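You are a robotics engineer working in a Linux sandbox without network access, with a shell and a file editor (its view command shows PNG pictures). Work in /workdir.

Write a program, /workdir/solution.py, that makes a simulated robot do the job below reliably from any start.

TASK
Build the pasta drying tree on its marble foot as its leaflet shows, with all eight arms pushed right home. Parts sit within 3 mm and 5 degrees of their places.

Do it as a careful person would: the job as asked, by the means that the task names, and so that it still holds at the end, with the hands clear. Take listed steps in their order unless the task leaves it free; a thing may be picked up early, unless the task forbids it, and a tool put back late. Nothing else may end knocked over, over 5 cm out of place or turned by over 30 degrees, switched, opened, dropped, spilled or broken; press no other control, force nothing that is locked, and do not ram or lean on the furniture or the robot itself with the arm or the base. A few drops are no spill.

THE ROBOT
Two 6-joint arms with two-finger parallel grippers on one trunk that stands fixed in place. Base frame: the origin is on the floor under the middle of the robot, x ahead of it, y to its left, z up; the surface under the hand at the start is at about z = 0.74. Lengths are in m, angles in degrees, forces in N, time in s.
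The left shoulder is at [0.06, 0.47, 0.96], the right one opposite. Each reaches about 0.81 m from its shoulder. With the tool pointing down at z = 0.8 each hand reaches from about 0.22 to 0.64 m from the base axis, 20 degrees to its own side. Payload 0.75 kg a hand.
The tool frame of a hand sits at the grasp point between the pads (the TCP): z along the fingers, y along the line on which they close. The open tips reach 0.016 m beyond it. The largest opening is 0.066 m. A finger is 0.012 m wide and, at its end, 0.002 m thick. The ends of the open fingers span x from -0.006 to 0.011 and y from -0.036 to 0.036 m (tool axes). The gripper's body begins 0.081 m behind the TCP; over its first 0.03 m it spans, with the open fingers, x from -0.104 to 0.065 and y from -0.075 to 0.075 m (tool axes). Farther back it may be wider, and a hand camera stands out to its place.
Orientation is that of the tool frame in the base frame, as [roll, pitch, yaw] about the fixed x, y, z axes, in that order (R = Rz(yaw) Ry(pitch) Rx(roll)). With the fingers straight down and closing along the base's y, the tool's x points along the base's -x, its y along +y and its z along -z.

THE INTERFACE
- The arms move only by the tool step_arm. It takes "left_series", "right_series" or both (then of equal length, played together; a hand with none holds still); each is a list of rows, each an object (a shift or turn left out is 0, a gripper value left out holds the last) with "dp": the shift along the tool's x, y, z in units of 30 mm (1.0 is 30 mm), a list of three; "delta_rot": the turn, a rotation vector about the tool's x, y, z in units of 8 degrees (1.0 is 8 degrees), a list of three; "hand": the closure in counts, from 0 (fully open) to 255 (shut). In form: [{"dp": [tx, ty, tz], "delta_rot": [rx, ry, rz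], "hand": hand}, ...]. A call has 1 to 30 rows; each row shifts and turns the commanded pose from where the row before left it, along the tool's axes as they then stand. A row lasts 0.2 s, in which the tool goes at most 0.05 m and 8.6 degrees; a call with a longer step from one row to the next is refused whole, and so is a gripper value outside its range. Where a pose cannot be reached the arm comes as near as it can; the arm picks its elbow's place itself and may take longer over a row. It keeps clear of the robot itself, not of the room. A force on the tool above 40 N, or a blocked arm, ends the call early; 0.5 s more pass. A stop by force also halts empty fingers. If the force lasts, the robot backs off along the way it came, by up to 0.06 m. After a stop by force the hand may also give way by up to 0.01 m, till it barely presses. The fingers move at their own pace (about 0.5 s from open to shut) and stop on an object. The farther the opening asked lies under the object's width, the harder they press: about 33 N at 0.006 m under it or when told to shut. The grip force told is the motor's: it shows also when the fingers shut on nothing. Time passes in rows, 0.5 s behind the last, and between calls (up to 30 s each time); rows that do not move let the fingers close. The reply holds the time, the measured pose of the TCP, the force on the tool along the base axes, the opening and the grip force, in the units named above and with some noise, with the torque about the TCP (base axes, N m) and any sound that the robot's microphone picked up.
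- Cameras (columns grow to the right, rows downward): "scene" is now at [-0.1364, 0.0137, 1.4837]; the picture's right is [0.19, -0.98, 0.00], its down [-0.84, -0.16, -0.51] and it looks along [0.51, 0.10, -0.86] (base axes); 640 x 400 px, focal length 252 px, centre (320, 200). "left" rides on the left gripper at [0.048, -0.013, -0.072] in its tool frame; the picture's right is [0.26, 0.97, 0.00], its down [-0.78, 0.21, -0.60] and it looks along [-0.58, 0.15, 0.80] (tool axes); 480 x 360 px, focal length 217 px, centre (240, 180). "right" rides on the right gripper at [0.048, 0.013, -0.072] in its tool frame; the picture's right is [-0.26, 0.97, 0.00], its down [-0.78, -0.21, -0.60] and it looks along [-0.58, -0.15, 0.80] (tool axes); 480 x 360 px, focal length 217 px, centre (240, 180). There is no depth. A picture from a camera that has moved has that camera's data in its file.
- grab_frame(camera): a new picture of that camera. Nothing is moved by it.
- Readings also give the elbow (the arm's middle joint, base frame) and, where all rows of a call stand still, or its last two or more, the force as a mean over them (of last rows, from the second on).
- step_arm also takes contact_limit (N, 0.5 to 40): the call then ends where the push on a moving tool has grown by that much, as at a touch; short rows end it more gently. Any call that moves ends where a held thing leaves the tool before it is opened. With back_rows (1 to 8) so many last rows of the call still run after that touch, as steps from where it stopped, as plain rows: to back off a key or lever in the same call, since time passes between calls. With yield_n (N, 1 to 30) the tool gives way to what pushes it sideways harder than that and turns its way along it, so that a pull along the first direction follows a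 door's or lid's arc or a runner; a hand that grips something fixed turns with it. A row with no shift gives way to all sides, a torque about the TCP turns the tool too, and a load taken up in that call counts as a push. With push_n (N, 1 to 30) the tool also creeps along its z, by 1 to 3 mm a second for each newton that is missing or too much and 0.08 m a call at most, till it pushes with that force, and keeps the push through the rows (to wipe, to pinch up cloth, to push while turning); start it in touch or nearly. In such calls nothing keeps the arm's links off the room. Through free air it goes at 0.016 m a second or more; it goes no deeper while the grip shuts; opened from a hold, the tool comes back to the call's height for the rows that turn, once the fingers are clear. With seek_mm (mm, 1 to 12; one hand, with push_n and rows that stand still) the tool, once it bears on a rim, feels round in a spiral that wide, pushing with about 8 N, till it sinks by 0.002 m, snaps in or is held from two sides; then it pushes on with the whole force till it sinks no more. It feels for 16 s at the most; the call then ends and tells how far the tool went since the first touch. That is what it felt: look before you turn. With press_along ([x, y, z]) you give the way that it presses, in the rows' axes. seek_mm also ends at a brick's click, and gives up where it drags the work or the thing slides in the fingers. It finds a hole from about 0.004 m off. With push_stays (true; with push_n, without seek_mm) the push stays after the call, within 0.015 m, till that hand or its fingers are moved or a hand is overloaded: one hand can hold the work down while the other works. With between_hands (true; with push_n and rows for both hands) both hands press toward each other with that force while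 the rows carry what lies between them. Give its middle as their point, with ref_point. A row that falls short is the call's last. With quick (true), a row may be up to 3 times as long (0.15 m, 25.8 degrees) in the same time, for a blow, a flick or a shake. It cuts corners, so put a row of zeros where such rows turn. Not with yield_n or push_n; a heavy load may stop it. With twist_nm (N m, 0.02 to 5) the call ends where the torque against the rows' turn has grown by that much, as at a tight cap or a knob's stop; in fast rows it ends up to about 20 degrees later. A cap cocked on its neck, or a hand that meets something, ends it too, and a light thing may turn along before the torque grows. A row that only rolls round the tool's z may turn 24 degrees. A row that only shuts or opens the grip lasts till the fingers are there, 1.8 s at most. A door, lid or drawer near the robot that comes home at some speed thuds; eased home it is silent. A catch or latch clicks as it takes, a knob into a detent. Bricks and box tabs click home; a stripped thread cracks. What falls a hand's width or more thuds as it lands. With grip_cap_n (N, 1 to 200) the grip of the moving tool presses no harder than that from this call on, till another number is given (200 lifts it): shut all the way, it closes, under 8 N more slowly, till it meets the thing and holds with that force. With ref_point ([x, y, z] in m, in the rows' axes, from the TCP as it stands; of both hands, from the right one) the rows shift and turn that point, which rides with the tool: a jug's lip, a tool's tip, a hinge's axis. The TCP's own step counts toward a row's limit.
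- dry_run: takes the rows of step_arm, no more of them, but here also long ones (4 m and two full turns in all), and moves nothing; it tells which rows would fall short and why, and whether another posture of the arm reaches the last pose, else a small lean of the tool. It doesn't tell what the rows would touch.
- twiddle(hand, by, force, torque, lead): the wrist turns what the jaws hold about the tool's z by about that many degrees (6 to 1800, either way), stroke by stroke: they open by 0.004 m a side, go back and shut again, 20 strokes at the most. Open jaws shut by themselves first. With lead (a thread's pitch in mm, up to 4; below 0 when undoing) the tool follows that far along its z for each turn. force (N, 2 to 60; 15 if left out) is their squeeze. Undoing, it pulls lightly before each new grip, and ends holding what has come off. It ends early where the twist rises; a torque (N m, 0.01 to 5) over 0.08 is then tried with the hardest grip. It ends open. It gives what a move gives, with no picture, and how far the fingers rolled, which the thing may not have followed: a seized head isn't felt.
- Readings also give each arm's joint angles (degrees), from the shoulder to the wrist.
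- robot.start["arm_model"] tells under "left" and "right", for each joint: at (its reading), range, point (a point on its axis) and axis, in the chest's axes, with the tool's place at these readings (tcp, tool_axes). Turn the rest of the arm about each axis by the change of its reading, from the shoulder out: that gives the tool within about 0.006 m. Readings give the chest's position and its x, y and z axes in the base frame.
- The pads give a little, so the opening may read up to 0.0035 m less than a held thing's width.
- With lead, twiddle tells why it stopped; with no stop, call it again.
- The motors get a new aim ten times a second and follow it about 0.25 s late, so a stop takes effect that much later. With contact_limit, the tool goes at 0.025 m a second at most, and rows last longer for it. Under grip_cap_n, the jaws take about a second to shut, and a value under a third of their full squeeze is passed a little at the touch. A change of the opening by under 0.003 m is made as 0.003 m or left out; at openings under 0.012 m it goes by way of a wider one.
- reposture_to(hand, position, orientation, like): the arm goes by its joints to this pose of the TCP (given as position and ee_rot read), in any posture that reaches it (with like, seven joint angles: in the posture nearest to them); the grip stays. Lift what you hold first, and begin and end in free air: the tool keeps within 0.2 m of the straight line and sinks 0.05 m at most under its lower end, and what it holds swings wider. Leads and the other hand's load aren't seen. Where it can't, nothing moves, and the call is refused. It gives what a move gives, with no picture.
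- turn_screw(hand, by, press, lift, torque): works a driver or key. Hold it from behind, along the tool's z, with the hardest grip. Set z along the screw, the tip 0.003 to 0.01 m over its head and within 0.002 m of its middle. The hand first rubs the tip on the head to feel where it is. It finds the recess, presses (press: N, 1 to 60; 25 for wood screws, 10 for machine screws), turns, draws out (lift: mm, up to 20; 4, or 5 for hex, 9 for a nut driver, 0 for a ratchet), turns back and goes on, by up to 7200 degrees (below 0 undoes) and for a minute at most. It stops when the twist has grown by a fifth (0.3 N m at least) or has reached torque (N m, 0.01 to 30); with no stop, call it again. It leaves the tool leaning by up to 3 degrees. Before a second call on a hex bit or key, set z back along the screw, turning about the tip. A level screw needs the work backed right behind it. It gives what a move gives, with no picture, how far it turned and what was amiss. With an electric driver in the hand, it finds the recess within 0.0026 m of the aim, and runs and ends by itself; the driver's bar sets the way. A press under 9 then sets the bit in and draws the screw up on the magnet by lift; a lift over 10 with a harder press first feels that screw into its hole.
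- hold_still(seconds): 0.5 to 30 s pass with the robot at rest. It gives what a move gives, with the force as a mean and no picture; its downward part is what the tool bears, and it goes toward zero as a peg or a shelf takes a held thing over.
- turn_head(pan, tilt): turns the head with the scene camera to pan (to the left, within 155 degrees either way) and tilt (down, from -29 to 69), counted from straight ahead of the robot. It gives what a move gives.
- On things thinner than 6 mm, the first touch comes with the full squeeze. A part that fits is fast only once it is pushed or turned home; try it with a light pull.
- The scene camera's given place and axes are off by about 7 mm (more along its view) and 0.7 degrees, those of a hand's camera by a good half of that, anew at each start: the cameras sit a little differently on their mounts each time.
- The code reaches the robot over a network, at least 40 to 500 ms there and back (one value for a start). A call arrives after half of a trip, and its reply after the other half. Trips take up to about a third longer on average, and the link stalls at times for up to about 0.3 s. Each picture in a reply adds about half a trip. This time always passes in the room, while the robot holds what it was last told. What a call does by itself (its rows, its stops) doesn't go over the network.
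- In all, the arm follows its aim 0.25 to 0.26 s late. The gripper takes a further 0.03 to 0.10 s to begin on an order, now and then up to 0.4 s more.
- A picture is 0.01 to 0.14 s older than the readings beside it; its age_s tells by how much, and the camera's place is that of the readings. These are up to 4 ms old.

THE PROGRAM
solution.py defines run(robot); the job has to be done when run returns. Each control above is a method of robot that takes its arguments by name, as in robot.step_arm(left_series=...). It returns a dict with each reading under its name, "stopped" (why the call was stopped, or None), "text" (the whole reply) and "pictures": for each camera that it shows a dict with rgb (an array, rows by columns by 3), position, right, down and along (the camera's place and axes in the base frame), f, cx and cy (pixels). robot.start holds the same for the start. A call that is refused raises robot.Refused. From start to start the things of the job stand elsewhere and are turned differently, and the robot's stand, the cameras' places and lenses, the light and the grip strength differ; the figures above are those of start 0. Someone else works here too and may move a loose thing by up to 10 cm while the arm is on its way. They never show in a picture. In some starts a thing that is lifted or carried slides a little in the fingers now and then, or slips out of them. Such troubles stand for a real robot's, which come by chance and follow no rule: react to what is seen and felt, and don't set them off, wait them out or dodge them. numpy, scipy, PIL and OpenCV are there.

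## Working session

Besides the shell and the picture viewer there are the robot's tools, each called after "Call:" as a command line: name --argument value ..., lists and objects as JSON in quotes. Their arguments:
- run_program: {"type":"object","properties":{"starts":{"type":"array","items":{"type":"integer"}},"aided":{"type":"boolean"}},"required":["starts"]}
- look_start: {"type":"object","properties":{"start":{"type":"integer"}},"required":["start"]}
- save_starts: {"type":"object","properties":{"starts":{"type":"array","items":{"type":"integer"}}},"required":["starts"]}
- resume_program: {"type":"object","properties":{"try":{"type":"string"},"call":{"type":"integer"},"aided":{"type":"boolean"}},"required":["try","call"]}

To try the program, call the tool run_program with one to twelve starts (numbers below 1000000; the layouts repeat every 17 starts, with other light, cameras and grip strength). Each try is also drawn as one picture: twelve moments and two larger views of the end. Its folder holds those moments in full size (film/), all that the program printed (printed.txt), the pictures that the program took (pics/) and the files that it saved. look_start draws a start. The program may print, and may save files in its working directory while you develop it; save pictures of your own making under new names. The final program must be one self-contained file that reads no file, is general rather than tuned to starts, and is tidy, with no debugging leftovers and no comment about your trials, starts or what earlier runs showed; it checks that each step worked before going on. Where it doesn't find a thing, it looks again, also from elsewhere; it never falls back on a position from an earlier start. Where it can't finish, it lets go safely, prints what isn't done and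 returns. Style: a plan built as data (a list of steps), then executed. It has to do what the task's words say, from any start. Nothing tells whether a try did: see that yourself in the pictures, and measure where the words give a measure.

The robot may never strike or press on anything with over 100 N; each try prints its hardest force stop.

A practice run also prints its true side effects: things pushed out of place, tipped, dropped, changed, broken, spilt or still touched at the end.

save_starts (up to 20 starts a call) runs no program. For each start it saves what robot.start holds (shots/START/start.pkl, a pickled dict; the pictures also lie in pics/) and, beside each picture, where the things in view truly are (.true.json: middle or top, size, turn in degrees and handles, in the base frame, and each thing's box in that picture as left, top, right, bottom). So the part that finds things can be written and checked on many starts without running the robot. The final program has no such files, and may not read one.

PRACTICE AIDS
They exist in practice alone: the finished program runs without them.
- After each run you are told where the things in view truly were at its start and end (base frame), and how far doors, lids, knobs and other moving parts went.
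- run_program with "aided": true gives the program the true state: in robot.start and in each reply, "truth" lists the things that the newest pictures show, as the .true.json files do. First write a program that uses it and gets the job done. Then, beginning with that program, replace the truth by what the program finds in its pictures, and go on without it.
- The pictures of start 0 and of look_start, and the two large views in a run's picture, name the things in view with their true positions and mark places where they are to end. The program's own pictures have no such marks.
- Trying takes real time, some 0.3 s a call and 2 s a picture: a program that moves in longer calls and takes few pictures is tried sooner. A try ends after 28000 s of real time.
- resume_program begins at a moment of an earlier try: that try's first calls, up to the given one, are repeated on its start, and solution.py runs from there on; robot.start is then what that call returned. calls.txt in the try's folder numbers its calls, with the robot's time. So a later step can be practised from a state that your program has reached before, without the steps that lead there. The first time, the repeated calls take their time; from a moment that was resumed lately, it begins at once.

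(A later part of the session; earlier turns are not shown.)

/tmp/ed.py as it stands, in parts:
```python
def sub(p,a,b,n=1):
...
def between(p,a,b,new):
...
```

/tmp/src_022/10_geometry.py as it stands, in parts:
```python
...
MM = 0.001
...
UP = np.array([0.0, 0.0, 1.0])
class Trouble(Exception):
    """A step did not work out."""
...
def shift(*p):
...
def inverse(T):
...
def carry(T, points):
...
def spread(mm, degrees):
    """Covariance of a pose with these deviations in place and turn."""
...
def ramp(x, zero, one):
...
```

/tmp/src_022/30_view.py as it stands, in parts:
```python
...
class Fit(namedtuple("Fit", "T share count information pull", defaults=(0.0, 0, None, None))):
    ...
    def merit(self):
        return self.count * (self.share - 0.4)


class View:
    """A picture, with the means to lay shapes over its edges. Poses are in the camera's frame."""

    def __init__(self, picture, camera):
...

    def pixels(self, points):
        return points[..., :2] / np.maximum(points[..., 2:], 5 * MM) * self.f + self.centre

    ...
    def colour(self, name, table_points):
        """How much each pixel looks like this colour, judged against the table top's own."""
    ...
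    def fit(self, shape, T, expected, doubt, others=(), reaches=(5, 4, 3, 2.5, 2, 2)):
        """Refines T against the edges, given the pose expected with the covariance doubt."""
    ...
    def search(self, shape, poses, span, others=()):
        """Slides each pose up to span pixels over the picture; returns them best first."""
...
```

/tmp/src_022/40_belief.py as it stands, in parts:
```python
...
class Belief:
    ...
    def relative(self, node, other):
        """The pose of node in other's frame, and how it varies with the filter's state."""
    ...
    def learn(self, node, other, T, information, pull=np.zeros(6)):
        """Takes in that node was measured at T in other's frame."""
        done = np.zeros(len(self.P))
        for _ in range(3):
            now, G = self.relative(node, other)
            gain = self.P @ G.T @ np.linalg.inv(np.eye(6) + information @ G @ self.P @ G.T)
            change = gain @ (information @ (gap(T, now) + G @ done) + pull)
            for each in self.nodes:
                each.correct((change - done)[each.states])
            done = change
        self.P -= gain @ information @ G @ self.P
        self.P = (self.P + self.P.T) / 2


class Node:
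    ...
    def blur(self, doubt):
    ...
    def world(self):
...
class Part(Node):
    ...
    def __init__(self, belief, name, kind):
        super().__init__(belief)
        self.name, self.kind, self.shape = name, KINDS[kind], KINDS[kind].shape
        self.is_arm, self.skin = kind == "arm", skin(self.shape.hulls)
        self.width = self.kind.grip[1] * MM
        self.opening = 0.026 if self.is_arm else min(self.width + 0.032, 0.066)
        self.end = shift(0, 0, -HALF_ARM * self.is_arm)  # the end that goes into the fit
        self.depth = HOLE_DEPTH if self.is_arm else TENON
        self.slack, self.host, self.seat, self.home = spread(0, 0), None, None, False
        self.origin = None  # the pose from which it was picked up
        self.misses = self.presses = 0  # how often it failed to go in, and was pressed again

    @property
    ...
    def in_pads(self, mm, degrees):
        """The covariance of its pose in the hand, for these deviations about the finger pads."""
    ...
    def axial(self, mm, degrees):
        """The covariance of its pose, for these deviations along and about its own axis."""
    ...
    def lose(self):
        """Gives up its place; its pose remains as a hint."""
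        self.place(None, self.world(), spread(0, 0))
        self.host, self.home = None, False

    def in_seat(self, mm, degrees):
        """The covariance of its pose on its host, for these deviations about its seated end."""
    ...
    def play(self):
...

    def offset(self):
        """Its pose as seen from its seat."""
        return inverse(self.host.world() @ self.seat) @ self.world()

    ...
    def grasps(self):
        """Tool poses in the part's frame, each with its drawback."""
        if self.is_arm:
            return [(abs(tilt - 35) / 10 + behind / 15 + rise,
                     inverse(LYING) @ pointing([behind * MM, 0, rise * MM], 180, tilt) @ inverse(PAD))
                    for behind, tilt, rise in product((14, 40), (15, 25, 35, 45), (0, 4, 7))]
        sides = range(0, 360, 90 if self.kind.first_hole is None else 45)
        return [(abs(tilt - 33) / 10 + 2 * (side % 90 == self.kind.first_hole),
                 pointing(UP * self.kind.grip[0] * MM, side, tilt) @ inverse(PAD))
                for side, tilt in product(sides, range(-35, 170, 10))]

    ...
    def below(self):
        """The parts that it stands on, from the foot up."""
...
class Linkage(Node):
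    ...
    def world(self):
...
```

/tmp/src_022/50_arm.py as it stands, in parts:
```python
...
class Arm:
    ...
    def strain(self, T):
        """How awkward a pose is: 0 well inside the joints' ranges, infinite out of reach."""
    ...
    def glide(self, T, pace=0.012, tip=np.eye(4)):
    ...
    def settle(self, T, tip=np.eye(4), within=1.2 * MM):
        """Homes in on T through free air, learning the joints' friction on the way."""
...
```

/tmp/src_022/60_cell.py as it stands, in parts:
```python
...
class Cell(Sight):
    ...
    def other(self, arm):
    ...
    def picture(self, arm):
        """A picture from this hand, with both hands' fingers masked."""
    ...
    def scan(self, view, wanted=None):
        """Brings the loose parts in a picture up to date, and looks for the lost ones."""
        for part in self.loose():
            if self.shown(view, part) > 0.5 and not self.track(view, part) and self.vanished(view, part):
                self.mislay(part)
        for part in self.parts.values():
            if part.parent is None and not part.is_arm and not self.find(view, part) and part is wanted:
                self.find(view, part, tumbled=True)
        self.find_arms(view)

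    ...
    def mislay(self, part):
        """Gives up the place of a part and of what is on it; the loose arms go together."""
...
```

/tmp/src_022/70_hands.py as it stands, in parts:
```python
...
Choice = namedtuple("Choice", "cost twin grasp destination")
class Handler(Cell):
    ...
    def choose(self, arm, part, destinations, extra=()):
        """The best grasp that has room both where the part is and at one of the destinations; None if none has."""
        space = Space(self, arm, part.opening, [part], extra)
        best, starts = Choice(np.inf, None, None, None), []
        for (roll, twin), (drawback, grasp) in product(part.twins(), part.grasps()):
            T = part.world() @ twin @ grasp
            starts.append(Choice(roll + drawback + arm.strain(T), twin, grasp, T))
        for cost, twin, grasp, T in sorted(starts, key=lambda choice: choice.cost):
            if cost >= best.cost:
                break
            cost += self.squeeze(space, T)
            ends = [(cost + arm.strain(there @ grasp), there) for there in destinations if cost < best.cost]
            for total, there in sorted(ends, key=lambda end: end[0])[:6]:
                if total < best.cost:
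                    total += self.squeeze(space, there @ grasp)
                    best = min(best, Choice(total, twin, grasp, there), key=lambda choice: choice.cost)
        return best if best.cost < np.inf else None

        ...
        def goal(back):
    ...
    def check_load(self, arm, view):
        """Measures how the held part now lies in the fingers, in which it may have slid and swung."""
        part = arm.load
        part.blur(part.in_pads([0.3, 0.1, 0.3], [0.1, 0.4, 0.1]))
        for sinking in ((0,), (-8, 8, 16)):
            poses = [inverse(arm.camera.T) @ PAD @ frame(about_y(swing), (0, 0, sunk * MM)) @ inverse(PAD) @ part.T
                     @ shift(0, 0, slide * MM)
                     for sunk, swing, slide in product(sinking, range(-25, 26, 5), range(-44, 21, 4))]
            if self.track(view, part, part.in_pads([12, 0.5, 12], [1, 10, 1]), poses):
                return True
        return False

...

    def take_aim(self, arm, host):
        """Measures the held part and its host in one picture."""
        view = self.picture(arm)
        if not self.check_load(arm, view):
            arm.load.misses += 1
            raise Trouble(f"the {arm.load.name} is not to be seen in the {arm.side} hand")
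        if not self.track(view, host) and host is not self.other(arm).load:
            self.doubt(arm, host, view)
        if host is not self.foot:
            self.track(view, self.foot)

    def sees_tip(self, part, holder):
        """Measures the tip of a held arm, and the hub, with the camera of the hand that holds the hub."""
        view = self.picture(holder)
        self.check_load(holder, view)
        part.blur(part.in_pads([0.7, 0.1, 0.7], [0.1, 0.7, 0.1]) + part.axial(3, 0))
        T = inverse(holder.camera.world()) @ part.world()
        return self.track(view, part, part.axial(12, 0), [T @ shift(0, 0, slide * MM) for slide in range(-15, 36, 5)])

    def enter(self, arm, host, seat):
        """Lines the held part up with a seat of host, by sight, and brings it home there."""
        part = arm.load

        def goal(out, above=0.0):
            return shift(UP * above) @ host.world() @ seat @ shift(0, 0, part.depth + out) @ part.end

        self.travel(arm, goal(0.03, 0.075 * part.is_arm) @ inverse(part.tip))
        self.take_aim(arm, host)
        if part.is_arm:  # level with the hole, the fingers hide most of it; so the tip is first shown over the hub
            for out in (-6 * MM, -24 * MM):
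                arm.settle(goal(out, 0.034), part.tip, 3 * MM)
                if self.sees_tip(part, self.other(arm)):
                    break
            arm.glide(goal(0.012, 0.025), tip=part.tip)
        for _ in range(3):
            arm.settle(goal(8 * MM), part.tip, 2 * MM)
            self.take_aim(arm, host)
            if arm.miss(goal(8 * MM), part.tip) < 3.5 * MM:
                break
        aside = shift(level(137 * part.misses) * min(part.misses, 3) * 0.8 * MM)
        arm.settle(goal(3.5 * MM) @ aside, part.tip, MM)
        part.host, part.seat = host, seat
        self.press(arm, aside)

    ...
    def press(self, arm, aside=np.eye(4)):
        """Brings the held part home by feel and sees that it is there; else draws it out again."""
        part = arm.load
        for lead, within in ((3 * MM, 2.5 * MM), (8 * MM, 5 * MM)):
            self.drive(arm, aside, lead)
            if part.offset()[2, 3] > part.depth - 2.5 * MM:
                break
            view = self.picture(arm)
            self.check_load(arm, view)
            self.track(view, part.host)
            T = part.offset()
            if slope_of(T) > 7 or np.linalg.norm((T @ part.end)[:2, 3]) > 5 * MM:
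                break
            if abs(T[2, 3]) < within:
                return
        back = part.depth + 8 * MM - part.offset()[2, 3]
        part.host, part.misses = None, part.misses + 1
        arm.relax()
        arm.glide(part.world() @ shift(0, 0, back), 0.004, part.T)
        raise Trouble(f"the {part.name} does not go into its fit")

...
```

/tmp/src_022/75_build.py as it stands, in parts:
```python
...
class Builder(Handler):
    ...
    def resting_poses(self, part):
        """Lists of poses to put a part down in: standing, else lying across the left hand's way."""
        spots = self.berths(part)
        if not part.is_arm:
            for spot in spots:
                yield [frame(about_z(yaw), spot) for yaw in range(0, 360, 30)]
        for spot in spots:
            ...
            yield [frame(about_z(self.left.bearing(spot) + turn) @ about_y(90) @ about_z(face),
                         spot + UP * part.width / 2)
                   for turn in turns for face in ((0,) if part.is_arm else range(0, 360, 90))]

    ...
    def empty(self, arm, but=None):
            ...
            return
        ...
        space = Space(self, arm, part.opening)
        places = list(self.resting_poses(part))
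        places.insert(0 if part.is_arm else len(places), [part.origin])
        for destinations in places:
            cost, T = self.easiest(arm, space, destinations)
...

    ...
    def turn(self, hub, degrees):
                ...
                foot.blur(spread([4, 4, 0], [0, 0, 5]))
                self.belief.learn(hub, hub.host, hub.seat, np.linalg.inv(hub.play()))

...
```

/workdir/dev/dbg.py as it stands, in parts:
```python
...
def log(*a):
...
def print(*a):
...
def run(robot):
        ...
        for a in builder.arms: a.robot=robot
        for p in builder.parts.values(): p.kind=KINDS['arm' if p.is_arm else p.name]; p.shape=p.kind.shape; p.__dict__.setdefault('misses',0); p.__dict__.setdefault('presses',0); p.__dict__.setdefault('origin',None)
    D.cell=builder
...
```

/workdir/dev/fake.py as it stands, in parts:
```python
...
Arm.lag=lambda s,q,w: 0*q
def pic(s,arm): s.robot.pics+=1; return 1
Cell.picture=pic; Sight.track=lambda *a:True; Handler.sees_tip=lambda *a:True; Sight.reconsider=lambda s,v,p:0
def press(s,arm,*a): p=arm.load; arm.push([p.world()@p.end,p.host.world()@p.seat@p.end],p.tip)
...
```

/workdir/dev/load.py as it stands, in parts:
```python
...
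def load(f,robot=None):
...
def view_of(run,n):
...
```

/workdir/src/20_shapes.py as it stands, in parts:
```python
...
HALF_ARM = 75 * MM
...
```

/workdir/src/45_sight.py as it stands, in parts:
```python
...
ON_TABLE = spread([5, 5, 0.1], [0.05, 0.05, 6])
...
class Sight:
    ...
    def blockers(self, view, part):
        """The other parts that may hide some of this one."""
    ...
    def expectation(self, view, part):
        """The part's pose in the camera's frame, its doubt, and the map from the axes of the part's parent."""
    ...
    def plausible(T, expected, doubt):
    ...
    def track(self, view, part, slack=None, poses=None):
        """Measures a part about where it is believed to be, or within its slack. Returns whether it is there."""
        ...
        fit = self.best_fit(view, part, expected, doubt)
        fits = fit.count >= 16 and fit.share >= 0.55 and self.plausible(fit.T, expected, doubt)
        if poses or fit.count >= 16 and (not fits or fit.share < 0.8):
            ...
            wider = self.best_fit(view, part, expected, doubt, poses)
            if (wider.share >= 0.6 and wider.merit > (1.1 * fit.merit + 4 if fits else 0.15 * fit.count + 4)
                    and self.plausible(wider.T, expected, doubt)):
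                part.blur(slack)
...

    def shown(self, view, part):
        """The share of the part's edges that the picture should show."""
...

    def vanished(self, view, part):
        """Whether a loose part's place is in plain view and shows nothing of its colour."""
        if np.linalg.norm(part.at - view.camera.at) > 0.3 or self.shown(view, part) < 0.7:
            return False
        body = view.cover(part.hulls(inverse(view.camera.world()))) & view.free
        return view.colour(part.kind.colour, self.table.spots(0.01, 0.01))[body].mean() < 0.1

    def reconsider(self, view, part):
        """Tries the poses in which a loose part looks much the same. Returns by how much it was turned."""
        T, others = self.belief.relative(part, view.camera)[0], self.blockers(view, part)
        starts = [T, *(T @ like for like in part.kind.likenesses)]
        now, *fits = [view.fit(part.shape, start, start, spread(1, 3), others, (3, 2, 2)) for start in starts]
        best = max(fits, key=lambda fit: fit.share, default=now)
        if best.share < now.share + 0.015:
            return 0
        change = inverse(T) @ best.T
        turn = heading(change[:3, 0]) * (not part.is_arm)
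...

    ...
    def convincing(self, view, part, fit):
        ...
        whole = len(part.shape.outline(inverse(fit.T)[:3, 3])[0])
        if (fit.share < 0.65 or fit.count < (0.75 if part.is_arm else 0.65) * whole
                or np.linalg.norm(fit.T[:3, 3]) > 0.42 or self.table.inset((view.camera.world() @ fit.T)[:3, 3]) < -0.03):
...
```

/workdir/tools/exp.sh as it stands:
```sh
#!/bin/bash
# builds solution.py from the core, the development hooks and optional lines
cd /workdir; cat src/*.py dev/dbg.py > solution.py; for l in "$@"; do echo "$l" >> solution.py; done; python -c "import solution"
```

```bash
cd /workdir && cat > /tmp/t_ax.py <<'E'
exec(open('/workdir/dev/load.py').read())
import re
for run in ('022_start9','022_start6','022_start4'):
    L=open(f'/workdir/runs/{run}/log.txt').read().split('\n'); n=None; todo=[]
    for i,l in enumerate(L):
        m=re.search(r' pic (\d+) ',l)
        if m: n=int(m[1]); pics=todo[-1:]+[n]; todo=pics
        m=re.search(r'GRASPED right (arm \d)',l)
        if not m: continue
        for k in todo[:1]:
            b,v=view_of(run,k); p=b.parts[m[1]]
            if p.parent is not b.room: continue
            p.slack=ON_TABLE
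            b.track(v,p)
            T,doubt,axes=b.expectation(v,p); oth=b.blockers(v,p)
            out=[]
            for s in range(-21,22,3):
                st=T@shift(0,0,s*MM); f=v.fit(p.shape,st,st,doubt,oth,(3,2,2)); out.append('%3.0f/%3.0f'%(f.merit,100*f.share))
            print(run[-2:],k,m[1][-1],' '.join(out))
E
python /tmp/t_ax.py
```

```text
t9 43 7  49/ 74  52/ 77  52/ 77  54/ 78  58/ 81  60/ 83  70/ 93  69/ 94  63/ 90  59/ 88  59/ 88  57/ 89  60/ 91  59/ 91  56/ 90
t9 52 8  64/ 79  68/ 82  69/ 82  71/ 84  78/ 88  78/ 90  81/ 93  87/ 98  86/ 98  79/ 94  77/ 94  74/ 94  73/ 93  69/ 92  67/ 92
t9 61 6  68/ 82  70/ 83  74/ 85  76/ 87  79/ 88  84/ 91  81/ 90  93/ 97  89/ 95  83/ 93  77/ 90  78/ 91  74/ 90  71/ 89  70/ 89
t9 70 5  54/ 86  57/ 88  54/ 84  57/ 86  57/ 85  60/ 87  65/ 91  68/ 94  65/ 93  67/ 95  65/ 93  64/ 94  62/ 92  64/ 96  60/ 91
t9 96 4  43/ 76  44/ 76  47/ 79  48/ 79  48/ 78  55/ 83  55/ 85  60/ 90  60/ 91  61/ 92  61/ 93  61/ 94  64/ 97  64/ 98  59/ 94
t9 111 1  46/ 79  48/ 81  51/ 82  56/ 86  59/ 89  60/ 89  63/ 90  70/ 95  63/ 92  66/ 96  65/ 95  66/ 97  63/ 96  62/ 95  62/ 95
t9 128 3  65/ 80  71/ 84  74/ 85  78/ 88  86/ 93  91/ 96  79/ 88  84/ 94  79/ 92  77/ 92  75/ 91  74/ 92  70/ 90  70/ 91  67/ 90
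t9 153 3  64/ 79  70/ 83  72/ 84  75/ 86  79/ 88  84/ 91  86/ 93  91/ 96  82/ 91  76/ 88  76/ 90  74/ 89  75/ 91  71/ 90  74/ 93
t6 36 8  52/ 82  53/ 81  55/ 83  58/ 85  64/ 89  70/ 93  71/ 93  71/ 93  66/ 89  63/ 89  64/ 90  63/ 90  63/ 91  60/ 89  60/ 89
t6 45 4  64/ 79  68/ 82  69/ 82  74/ 85  76/ 87  81/ 90  89/ 95  95/ 98  88/ 94  79/ 88  75/ 86  72/ 84  73/ 87  70/ 86  68/ 85
t6 54 3  66/ 80  69/ 82  73/ 85  76/ 87  82/ 90  84/ 91  90/ 95  92/ 96  91/ 96  77/ 87  76/ 87  74/ 87  73/ 88  70/ 87  69/ 87
t6 63 1  66/ 80  68/ 82  72/ 84  76/ 87  80/ 89  83/ 91  91/ 96  92/ 96  87/ 93  76/ 87  75/ 86  73/ 87  72/ 88  69/ 86  69/ 87
t6 89 2  57/ 75  58/ 76  61/ 77  62/ 78  69/ 82  70/ 83  74/ 85  86/ 93  86/ 93  85/ 92  83/ 91  74/ 86  73/ 87  70/ 86  70/ 87
t6 98 5  60/ 77  64/ 79  66/ 80  69/ 82  72/ 84  74/ 85  83/ 91  89/ 95  85/ 92  85/ 92  83/ 91  73/ 85  75/ 88  70/ 86  71/ 87
t6 108 6  60/ 77  65/ 80  66/ 80  71/ 84  72/ 84  78/ 88  79/ 88  89/ 95  85/ 92  86/ 93  83/ 91  76/ 88  76/ 90  72/ 88  71/ 88
t6 117 7  63/ 79  66/ 80  70/ 83  71/ 84  79/ 88  84/ 91  87/ 93  94/ 98  86/ 95  81/ 93  78/ 92  77/ 92  74/ 92  74/ 92  72/ 92
t4 39 4  60/ 77  61/ 77  63/ 79  66/ 80  68/ 82  72/ 84  76/ 87  84/ 91  85/ 92  98/100  90/ 98  84/ 95  80/ 93  80/ 95  76/ 93
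t4 48 7  66/ 80  68/ 82  71/ 84  73/ 85  75/ 86  79/ 88  83/ 91  97/ 99  98/100  86/ 95  81/ 93  81/ 94  78/ 93  76/ 93  75/ 94
t4 57 8  63/ 79  67/ 81  70/ 83  73/ 85  75/ 86  84/ 91  85/ 92  98/100  88/ 94  80/ 90  80/ 92  77/ 91  77/ 92  74/ 90  73/ 92
t4 66 6  63/ 79  65/ 80  70/ 83  71/ 84  75/ 86  80/ 89  84/ 91  96/ 99  94/ 98  79/ 88  74/ 85  78/ 90  75/ 89  73/ 89  71/ 88
t4 101 5  65/ 80  69/ 82  72/ 84  75/ 86  78/ 88  82/ 90  92/ 96  97/ 99  89/ 95  78/ 88  75/ 86  72/ 84  69/ 82  70/ 85  67/ 84
t4 110 1  68/ 82  72/ 84  74/ 85  77/ 87  79/ 88  83/ 91  90/ 95  98/100  89/ 95  79/ 88  81/ 92  77/ 90  77/ 91  73/ 89  73/ 91
t4 119 3  69/ 82  70/ 83  75/ 86  75/ 86  79/ 88  81/ 90  87/ 93  94/ 98  92/ 96  78/ 88  73/ 85  74/ 87  71/ 86  71/ 87  68/ 86
t4 128 2  63/ 79  67/ 81  68/ 82  73/ 85  74/ 85  82/ 90  85/ 92  98/100  89/ 95  80/ 90  80/ 92  77/ 91  76/ 91  74/ 90  73/ 91
```

```bash
cd /workdir && python - <<'E'
import sys; sys.path.insert(0,'tools')
from ed import *
sub('src/45_sight.py','''        T, others = self.belief.relative(part, view.camera)[0], self.blockers(view, part)
        starts = [T, *(T @ like for like in part.kind.likenesses)]
        now, *fits = [view.fit(part.shape, start, start, spread(1, 3), others, (3, 2, 2)) for start in starts]
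        best = max(fits, key=lambda fit: fit.share, default=now)
        if best.share < now.share + 0.015:
            return 0
''','''        T, doubt, axes = self.expectation(view, part)
        doubt, others = doubt + axes @ part.axial(1, 3) @ axes.T, self.blockers(view, part)
        starts = [T, *(T @ like for like in part.kind.likenesses)]
        now, *fits = [view.fit(part.shape, start, start, doubt, others, (3, 2, 2)) for start in starts]
        best = max(fits, key=lambda fit: fit.merit, default=now)
        if best.merit <= now.merit + (0.04 if part.is_arm else 0.015) * now.count:
            return 0
''')
sub('src/45_sight.py','''fit.count < (0.75 if part.is_arm else 0.65) * whole''','''fit.count < (0.75 if part.kind.colour == "wood" else 0.65) * whole''')
sub('src/45_sight.py','''    def vanished(self, view, part):
        """Whether a loose part's place is in plain view and shows nothing of its colour."""
        if np.linalg.norm(part.at - view.camera.at) > 0.3 or self.shown(view, part) < 0.7:
            return False
''','''    def in_plain_view(self, view, part, within):
        return np.linalg.norm(part.at - view.camera.at) < within and self.shown(view, part) > 0.7

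    def vanished(self, view, part):
        """Whether a loose part's place is in plain view and shows nothing of its colour."""
        if not self.in_plain_view(view, part, 0.3):
            return False
''')
sub('src/60_cell.py','''            if self.shown(view, part) > 0.5 and not self.track(view, part) and self.vanished(view, part):
                self.mislay(part)
''','''            if self.shown(view, part) > 0.5:
                part.absences = 0 if self.track(view, part) else part.absences + self.in_plain_view(view, part, 0.42)
                if part.absences > 1 or part.absences and self.vanished(view, part):
                    self.mislay(part)
''')
sub('src/40_belief.py','''        self.misses = self.presses = 0  # how often it failed to go in, and was pressed again
''','''        self.absences = 0  # how often in a row it was not seen in its place
        self.misses = self.presses = 0  # how often it failed to go in, and was pressed again
''')
sub('src/40_belief.py','''        self.host, self.home = None, False

    def in_seat''','''        self.host, self.home, self.absences = None, False, 0

    def in_seat''')
sub('dev/dbg.py',"p.__dict__.setdefault('misses',0);","p.__dict__.setdefault('misses',0); p.__dict__.setdefault('absences',0);")
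E
grep -n "spacer\|column" runs/022_start2/log.txt | head -30 | cut -c1-140
```

```text
8:[10 14s]      ident spacer OK 0.72/133 [579.  187.7 740. ]
14:[12 18s]      track spacer NO 0.40/205 0.43/205 [578.4 187.9 740. ]
16:[12 18s]      ident column NO 0.95/191 [581.7 181.8 739.2]
19:[14 23s]      track spacer NO 0.51/213 0.53/213 [581.4 182.5 740. ]
21:[14 23s]      ident column NO 0.96/238 [582.7 182.2 739.4]
23:[17 34s]      ident column NO 0.65/227 [ 447.8 -201.5  751.9]
24:[17 34s]      ident column NO 0.73/311 [ 573.2 -109.2  733.7]
34:[20 45s]      ident column NO 0.80/247 [654.4 541.6 756.3]
40:[24 58s]      track spacer NO 0.50/198 0.52/199 [580.6 184.1 740. ]
43:[24 58s]      ident column NO 0.64/171 [605.9 161.3 739.8]
44:[24 58s]      ident column NO 0.71/143 [623.8 156.5 739.8]
45:[24 58s]      ident column NO 0.88/199 [581.7 179.7 739. ]
46:[24 58s]      ident column NO 0.64/171 [605.9 161.3 739.8]
47:[24 58s]      ident column NO 0.71/143 [623.8 156.5 739.8]
53:[26 63s]      ident column NO 0.67/246 [561.8 541.3 765.9]
54:[26 63s]      ident column NO 0.62/279 [646.4 548.9 756.9]
58:[28 68s]      track spacer NO 0.55/132 0.56/132 [582.  179.2 740. ]
60:[28 68s]      ident column NO 0.70/66 [641.8 181.4 740. ]
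61:[28 68s]      ident column NO 0.97/111 [581.1 179.7 739.8]
62:[28 68s]      ident column NO 0.91/89 [613.5 179.9 754.5]
63:[28 68s]      ident column NO 0.70/66 [641.8 181.4 740. ]
69:[30 74s]      track spacer NO 0.48/213 0.47/213 [582.2 179.2 740. ]
72:[30 74s]      ident column NO 0.91/302 [582.3 178.5 739.4]
76:[33 86s]      track spacer OK 0.57/203 0.59/203 [ 0.5 -0.8 -0.9 -0.1  0.2 -0.1]
88:[35 90s]      track spacer NO 0.53/171 0.53/170 [582.3 180.7 740. ]
99:[37 96s]      ident column NO 0.82/189 [ 453.2 -220.2  750.1]
100:[37 96s]      ident column NO 0.62/154 [ 265.3 -352.1  755.6]
110:[39 100s] ## trouble (find the parts): the column is not to be found
113:[43 110s]      track spacer NO 0.49/205 0.52/205 [582.3 180.6 740. ]
115:[43 110s]      ident column NO 0.95/150 [582.9 179.9 739.3]
```

```bash
cd /workdir && python - <<'E'
import sys; sys.path.insert(0,'tools')
from ed import *
sub('src/30_view.py','''        return self.count * (self.share - 0.4)
''','''        return self.count * (self.share - 0.4)

    @property
    def sound(self):
        return self.count * (self.share - 0.52) >= 7
''')
sub('src/30_view.py','''    def pixels(self, points):''','''    def against(self, backdrop):
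        """Leaves only the edges that an earlier picture from the same place did not have."""
        self.tones = 150 * self.tones / backdrop.tones
        return self

    def pixels(self, points):''')
sub('src/45_sight.py','fits = fit.count >= 16 and fit.share >= 0.55 and self.plausible','fits = fit.sound and self.plausible')
sub('src/45_sight.py','''            if (wider.share >= 0.6 and wider.merit > (1.1 * fit.merit + 4 if fits else 0.15 * fit.count + 4)
                    and self.plausible(wider.T, expected, doubt)):''','''            if (wider.sound and wider.share >= 0.6 and self.plausible(wider.T, expected, doubt)
                    and wider.merit > (1.1 * fit.merit if fits else 0.15 * fit.count) + 4):''')
sub('src/40_belief.py','''            return [(abs(tilt - 35) / 10 + behind / 15 + rise,''','''            return [(abs(tilt - 35) / 10 + behind / 15 + rise,''')
sub('src/40_belief.py','product((14, 40), (15, 25, 35, 45), (0, 4, 7))','product((14, 21, 40), (15, 25, 35, 45), (0, 4, 7))')
sub('src/70_hands.py','''            T = part.world() @ twin @ grasp
            starts.append(Choice(roll + drawback + arm.strain(T), twin, grasp, T))
''','''            T, rear = part.world() @ twin @ grasp, carry(inverse(grasp @ arm.camera.T), UP * HALF_ARM)
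            blind = 4 * ramp(abs(rear[1] / rear[2]), 0.65, 0.85) * part.is_arm  # its rear end tells how far it slides
            starts.append(Choice(roll + drawback + blind + arm.strain(T), twin, grasp, T))
''')
sub('src/70_hands.py','''        part.blur(part.in_pads([0.3, 0.1, 0.3], [0.1, 0.4, 0.1]))
        for sinking''','''        if part.host or not part.is_arm:
            part.blur(part.in_pads([0.3, 0.1, 0.3], [0.1, 0.4, 0.1]))
        for sinking''')
between('src/70_hands.py','    def take_aim(','    def enter(','''    def take_aim(self, arm, host):
        """Measures the held part and the tree in one picture."""
        view = self.picture(arm)
        if not self.check_load(arm, view):
            arm.load.misses += 1
            raise Trouble(f"the {arm.load.name} is not to be seen in the {arm.side} hand")
        tree = sorted([*host.below(), host], key=lambda part: -self.shown(view, part))
        if host not in [part for part in tree if self.track(view, part)] and host is not self.other(arm).load:
            self.doubt(arm, host, view)

    def show_tip(self, arm, hub, goal):
        """Holds the tip of an arm over the hub, where the other hand's camera can measure it.

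        Level with the hole, the fingers hide most of it from both cameras.
        """
        part, holder = arm.load, self.other(arm)
        backdrop = self.picture(holder)
        self.check_load(holder, backdrop)
        hub.rejoin()
        self.take_aim(arm, hub)
        part.blur(part.in_pads([0.7, 0.1, 0.7], [0.1, 0.7, 0.1]))
        for out in (-6 * MM, -24 * MM):
            arm.settle(goal(out, 0.034), part.tip, 3 * MM)
            T = inverse(holder.camera.world()) @ part.world()
            poses = [T @ shift(0, 0, slide * MM) for slide in range(-15, 36, 5)]
            if self.track(self.picture(holder).against(backdrop), part, part.axial(12, 0), poses):
                break
        arm.glide(goal(0.012, 0.025), tip=part.tip)

''')
between('src/70_hands.py','''        self.take_aim(arm, host)
        if part.is_arm:  # level''','''        for _ in range(3):
            arm.settle(goal(8 * MM)''','''        if part.is_arm:
            self.show_tip(arm, host, goal)
        else:
            self.take_aim(arm, host)
''')
sub('src/70_hands.py','if abs(T[2, 3]) < within:','if -5 * MM < T[2, 3] < within:')
sub('src/40_belief.py','''    def offset(self):''','''    def rejoin(self):
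        """Takes in that it sits on its host, although a hand holds it."""
        self.belief.learn(self, self.host, self.seat, np.linalg.inv(self.play()))

    def offset(self):''')
sub('src/75_build.py','self.belief.learn(hub, hub.host, hub.seat, np.linalg.inv(hub.play()))','hub.rejoin()')
sub('src/75_build.py','''        places = list(self.resting_poses(part))
        places.insert(0 if part.is_arm else len(places), [part.origin])
''','''        places = [*self.resting_poses(part), [part.origin]]
        if part.is_arm:
            places.insert(0, [part.origin @ shift(0, 0, slide * MM) for slide in (0, -10, 10, -20, 20)])
''')
sub('src/75_build.py','''                         spot + UP * part.width / 2)''','''                         spot + UP * max(part.width / 2, 11 * MM))''')
sub('dev/fake.py','Handler.sees_tip=lambda *a:True;','Sight.shown=lambda *a:1;')
sub('dev/fake.py','def pic(s,arm): s.robot.pics+=1; return 1','class V:\n    def against(s,b): return s\ndef pic(s,arm): s.robot.pics+=1; return V()')
E
(python dev/fake.py 0 1 2 3 4 5 6 7 8 > /tmp/f1.txt 2>&1 & python dev/fake.py 9 10 11 12 13 14 15 16 > /tmp/f2.txt 2>&1; wait); cat /tmp/f1.txt /tmp/f2.txt | cut -c1-520
```

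```text
0 10s calls 319 rows 3160 pics 105 foot [434.  22.] W [434.  22.] | l:teal hub t35 s0.7 | l:column t35 s1.1 | l:dark hub t35 s0.8 | r:arm 1 t25 s0.7 | r:arm 2 t35 s1.0 | l:spacer t35 s0.7 | l:teal hub t35 s0.9 | l:finial t35 s0.6
1 11s calls 331 rows 3334 pics 107 foot [497. -41.] W [460.  30.] | l:teal hub t25 s0.4 | r:foot t25 s0.2 | l:column t25 s0.4 | l:dark hub t35 s0.7 | l:spacer t25 s0.5 | (in s1.2) | l:teal hub t35 s1.3 | r:arm 8 t38 s0.7 | l:finial t35 s0.8
2 10s calls 318 rows 3160 pics 105 foot [437.  84.] W [437.  84.] | l:finial t25 s0.6 | l:column t35 s0.4 | l:dark hub t35 s0.8 | r:arm 1 t35 s3.8 | r:arm 2 t35 s2.7 | r:arm 3 t25 s1.0 | l:spacer t25 s0.6 | l:teal hub t35 s0.6 | l:finial t26 s0.7
3 11s calls 351 rows 3595 pics 111 foot [411.  25.] W [360. -10.] | l:spacer t25 s0.6 | l:finial t5 s0.5 | r:foot t25 s0.1 | l:column t35 s0.7 | l:dark hub t15 s0.7 | r:arm 1 t25 s1.2 | r:arm 2 t25 s0.7 | r:arm 3 t25 s0.7 | l:spacer t25 s0.7 | l:teal hub t35 s0.7 | l:finial t25 s0.7
4 12s calls 348 rows 3545 pics 111 foot [485. -86.] W [420. -10.] | l:teal hub t25 s0.7 | l:finial t25 s0.6 | r:foot t25 s0.3 | l:column t35 s0.7 | l:dark hub t35 s0.7 | r:arm 1 t35 s1.1 | l:spacer t35 s0.8 | l:teal hub t36 s1.0 | r:arm 8 t25 s0.5 | l:finial t34 s0.7
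5 10s calls 331 rows 3331 pics 107 foot [421.  -3.] W [370.  30.] | l:spacer t25 s0.7 | r:foot t35 s0.5 | l:column t55 s0.9 | l:dark hub t35 s0.8 | r:arm 1 t35 s1.4 | l:spacer t25 s0.6 | l:teal hub t35 s0.8 | l:finial t15 s1.0
6 9s calls 324 rows 3282 pics 105 foot [385.  21.] W [385.  21.] | l:teal hub t35 s0.8 | l:column t35 s0.6 | l:dark hub t35 s0.5 | r:arm 1 t25 s2.2 | r:arm 2 t35 s1.5 | l:spacer t25 s0.6 | l:teal hub t35 s0.9 | l:finial t35 s0.7
7 14s calls 347 rows 3475 pics 113 foot [320. -57.] W [320. -57.] | l:spacer t25 s4.6 | l:teal hub t15 s0.4 | l:finial t25 s0.7 | l:column t35 s0.7 | l:dark hub t25 s1.0 | r:arm 1 t21 s0.5 | r:arm 2 t25 s1.6 | r:arm 3 t25 s0.8 | r:arm 4 t25 s0.7 | l:spacer t26 s2.1 | l:teal hub t25 s0.5 | l:finial t25 s0.6
8 8s calls 343 rows 3444 pics 111 foot [ 385. -126.] W [340. -60.] | l:spacer t25 s0.2 | l:teal hub t25 s0.1 | l:foot t35 s0.3 | l:column t35 s0.6 | l:dark hub t35 s1.0 | r:arm 1 t25 s0.8 | r:arm 2 t25 s0.7 | l:spacer t34 s0.7 | l:teal hub t34 s0.8 | r:arm 8 t25 s0.5 | l:finial t35 s0.6
9 11s calls 344 rows 3440 pics 111 foot [ 528. -201.] W [410. -10.] | l:column t55 s2.0 | l:teal hub t15 s0.1 | r:foot t25 s0.4 | l:column t25 s0.3 | l:dark hub t25 s0.2 | r:arm 1 t25 s0.7 | l:spacer t35 s0.7 | l:teal hub t36 s1.3 | l:finial t35 s5.4
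10 9s calls 322 rows 3100 pics 107 foot [592.  84.] W [490.  60.] | l:dark hub t35 s0.6 | l:foot t35 s1.8 | l:column t35 s0.6 | l:dark hub t35 s0.7 | l:spacer t35 s0.6 | l:teal hub t35 s0.4 | r:arm 6 t38 s0.6 | r:arm 7 t38 s2.2 | r:arm 8 t38 s1.4 | l:finial t25 s0.6
11 12s calls 331 rows 3328 pics 107 foot [411. -83.] W [380. -30.] | l:teal hub t35 s0.7 | r:foot t35 s0.6 | l:column t25 s0.1 | l:dark hub t35 s0.5 | r:arm 1 t25 s0.8 | r:arm 2 t35 s1.1 | l:spacer t35 s0.8 | l:teal hub t35 s0.7 | l:finial t25 s0.6
12 13s calls 398 rows 3839 pics 127 foot [ 461. -118.] W [340. -60.] | l:dark hub t25 s0.4 | l:spacer t25 s0.6 | l:teal hub t35 s0.4 | l:finial t25 s0.5 | l:teal hub t35 s0.7 | l:finial t5 s0.2 | r:foot t35 s0.6 | l:column t35 s0.7 | l:dark hub t25 s0.7 | r:arm 1 t25 s2.6 | r:arm 2 t25 s1.1 | r:arm 3 t25 s0.7 | r:arm 4 t35 s1.2 | l:spacer t35 s0.6 | l:teal hub t36 s0.7 | l:finial t25 s0.7
13 9s calls 328 rows 3139 pics 109 foot [442.  49.] W [442.  49.] | l:spacer t35 s1.0 | l:finial t25 s0.6 | l:column t35 s0.6 | l:dark hub t35 s1.0 | r:arm 1 t35 s1.2 | l:spacer t15 s0.1 | l:teal hub t35 s0.7 | l:finial t25 s0.7
14 11s calls 351 rows 3429 pics 115 foot [543.  49.] W [480.  50.] | l:spacer t35 s1.3 | l:teal hub t25 s1.4 | l:finial t25 s5.3 | l:foot t35 s0.4 | l:column t35 s0.7 | l:dark hub t35 s0.6 | r:arm 1 t35 s3.4 | r:arm 2 t35 s2.4 | r:arm 3 t35 s1.5 | l:spacer t35 s0.7 | l:teal hub t36 s1.1 | l:finial t26 s0.7
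15 11s calls 332 rows 3331 pics 107 foot [479. -98.] W [380. -30.] | l:teal hub t35 s0.4 | r:foot t25 s0.2 | l:column t35 s0.5 | l:dark hub t25 s0.7 | r:arm 1 t25 s0.7 | l:spacer t45 s5.0 | l:teal hub t35 s0.6 | r:arm 8 t25 s1.1 | l:finial t35 s0.8
16 12s calls 348 rows 3529 pics 111 foot [446.  30.] W [420. -10.] | l:spacer t35 s1.3 | l:teal hub t35 s1.4 | r:foot t35 s0.4 | l:column t35 s0.6 | l:dark hub t35 s0.7 | r:arm 1 t25 s0.7 | r:arm 2 t35 s1.0 | l:spacer t25 s0.6 | l:teal hub t25 s0.7 | r:arm 8 t15 s1.4 | l:finial t25 s0.6
```

```bash
cd /workdir && tools/exp.sh "MAXFAIL=14"
```

```text
(no output)
```

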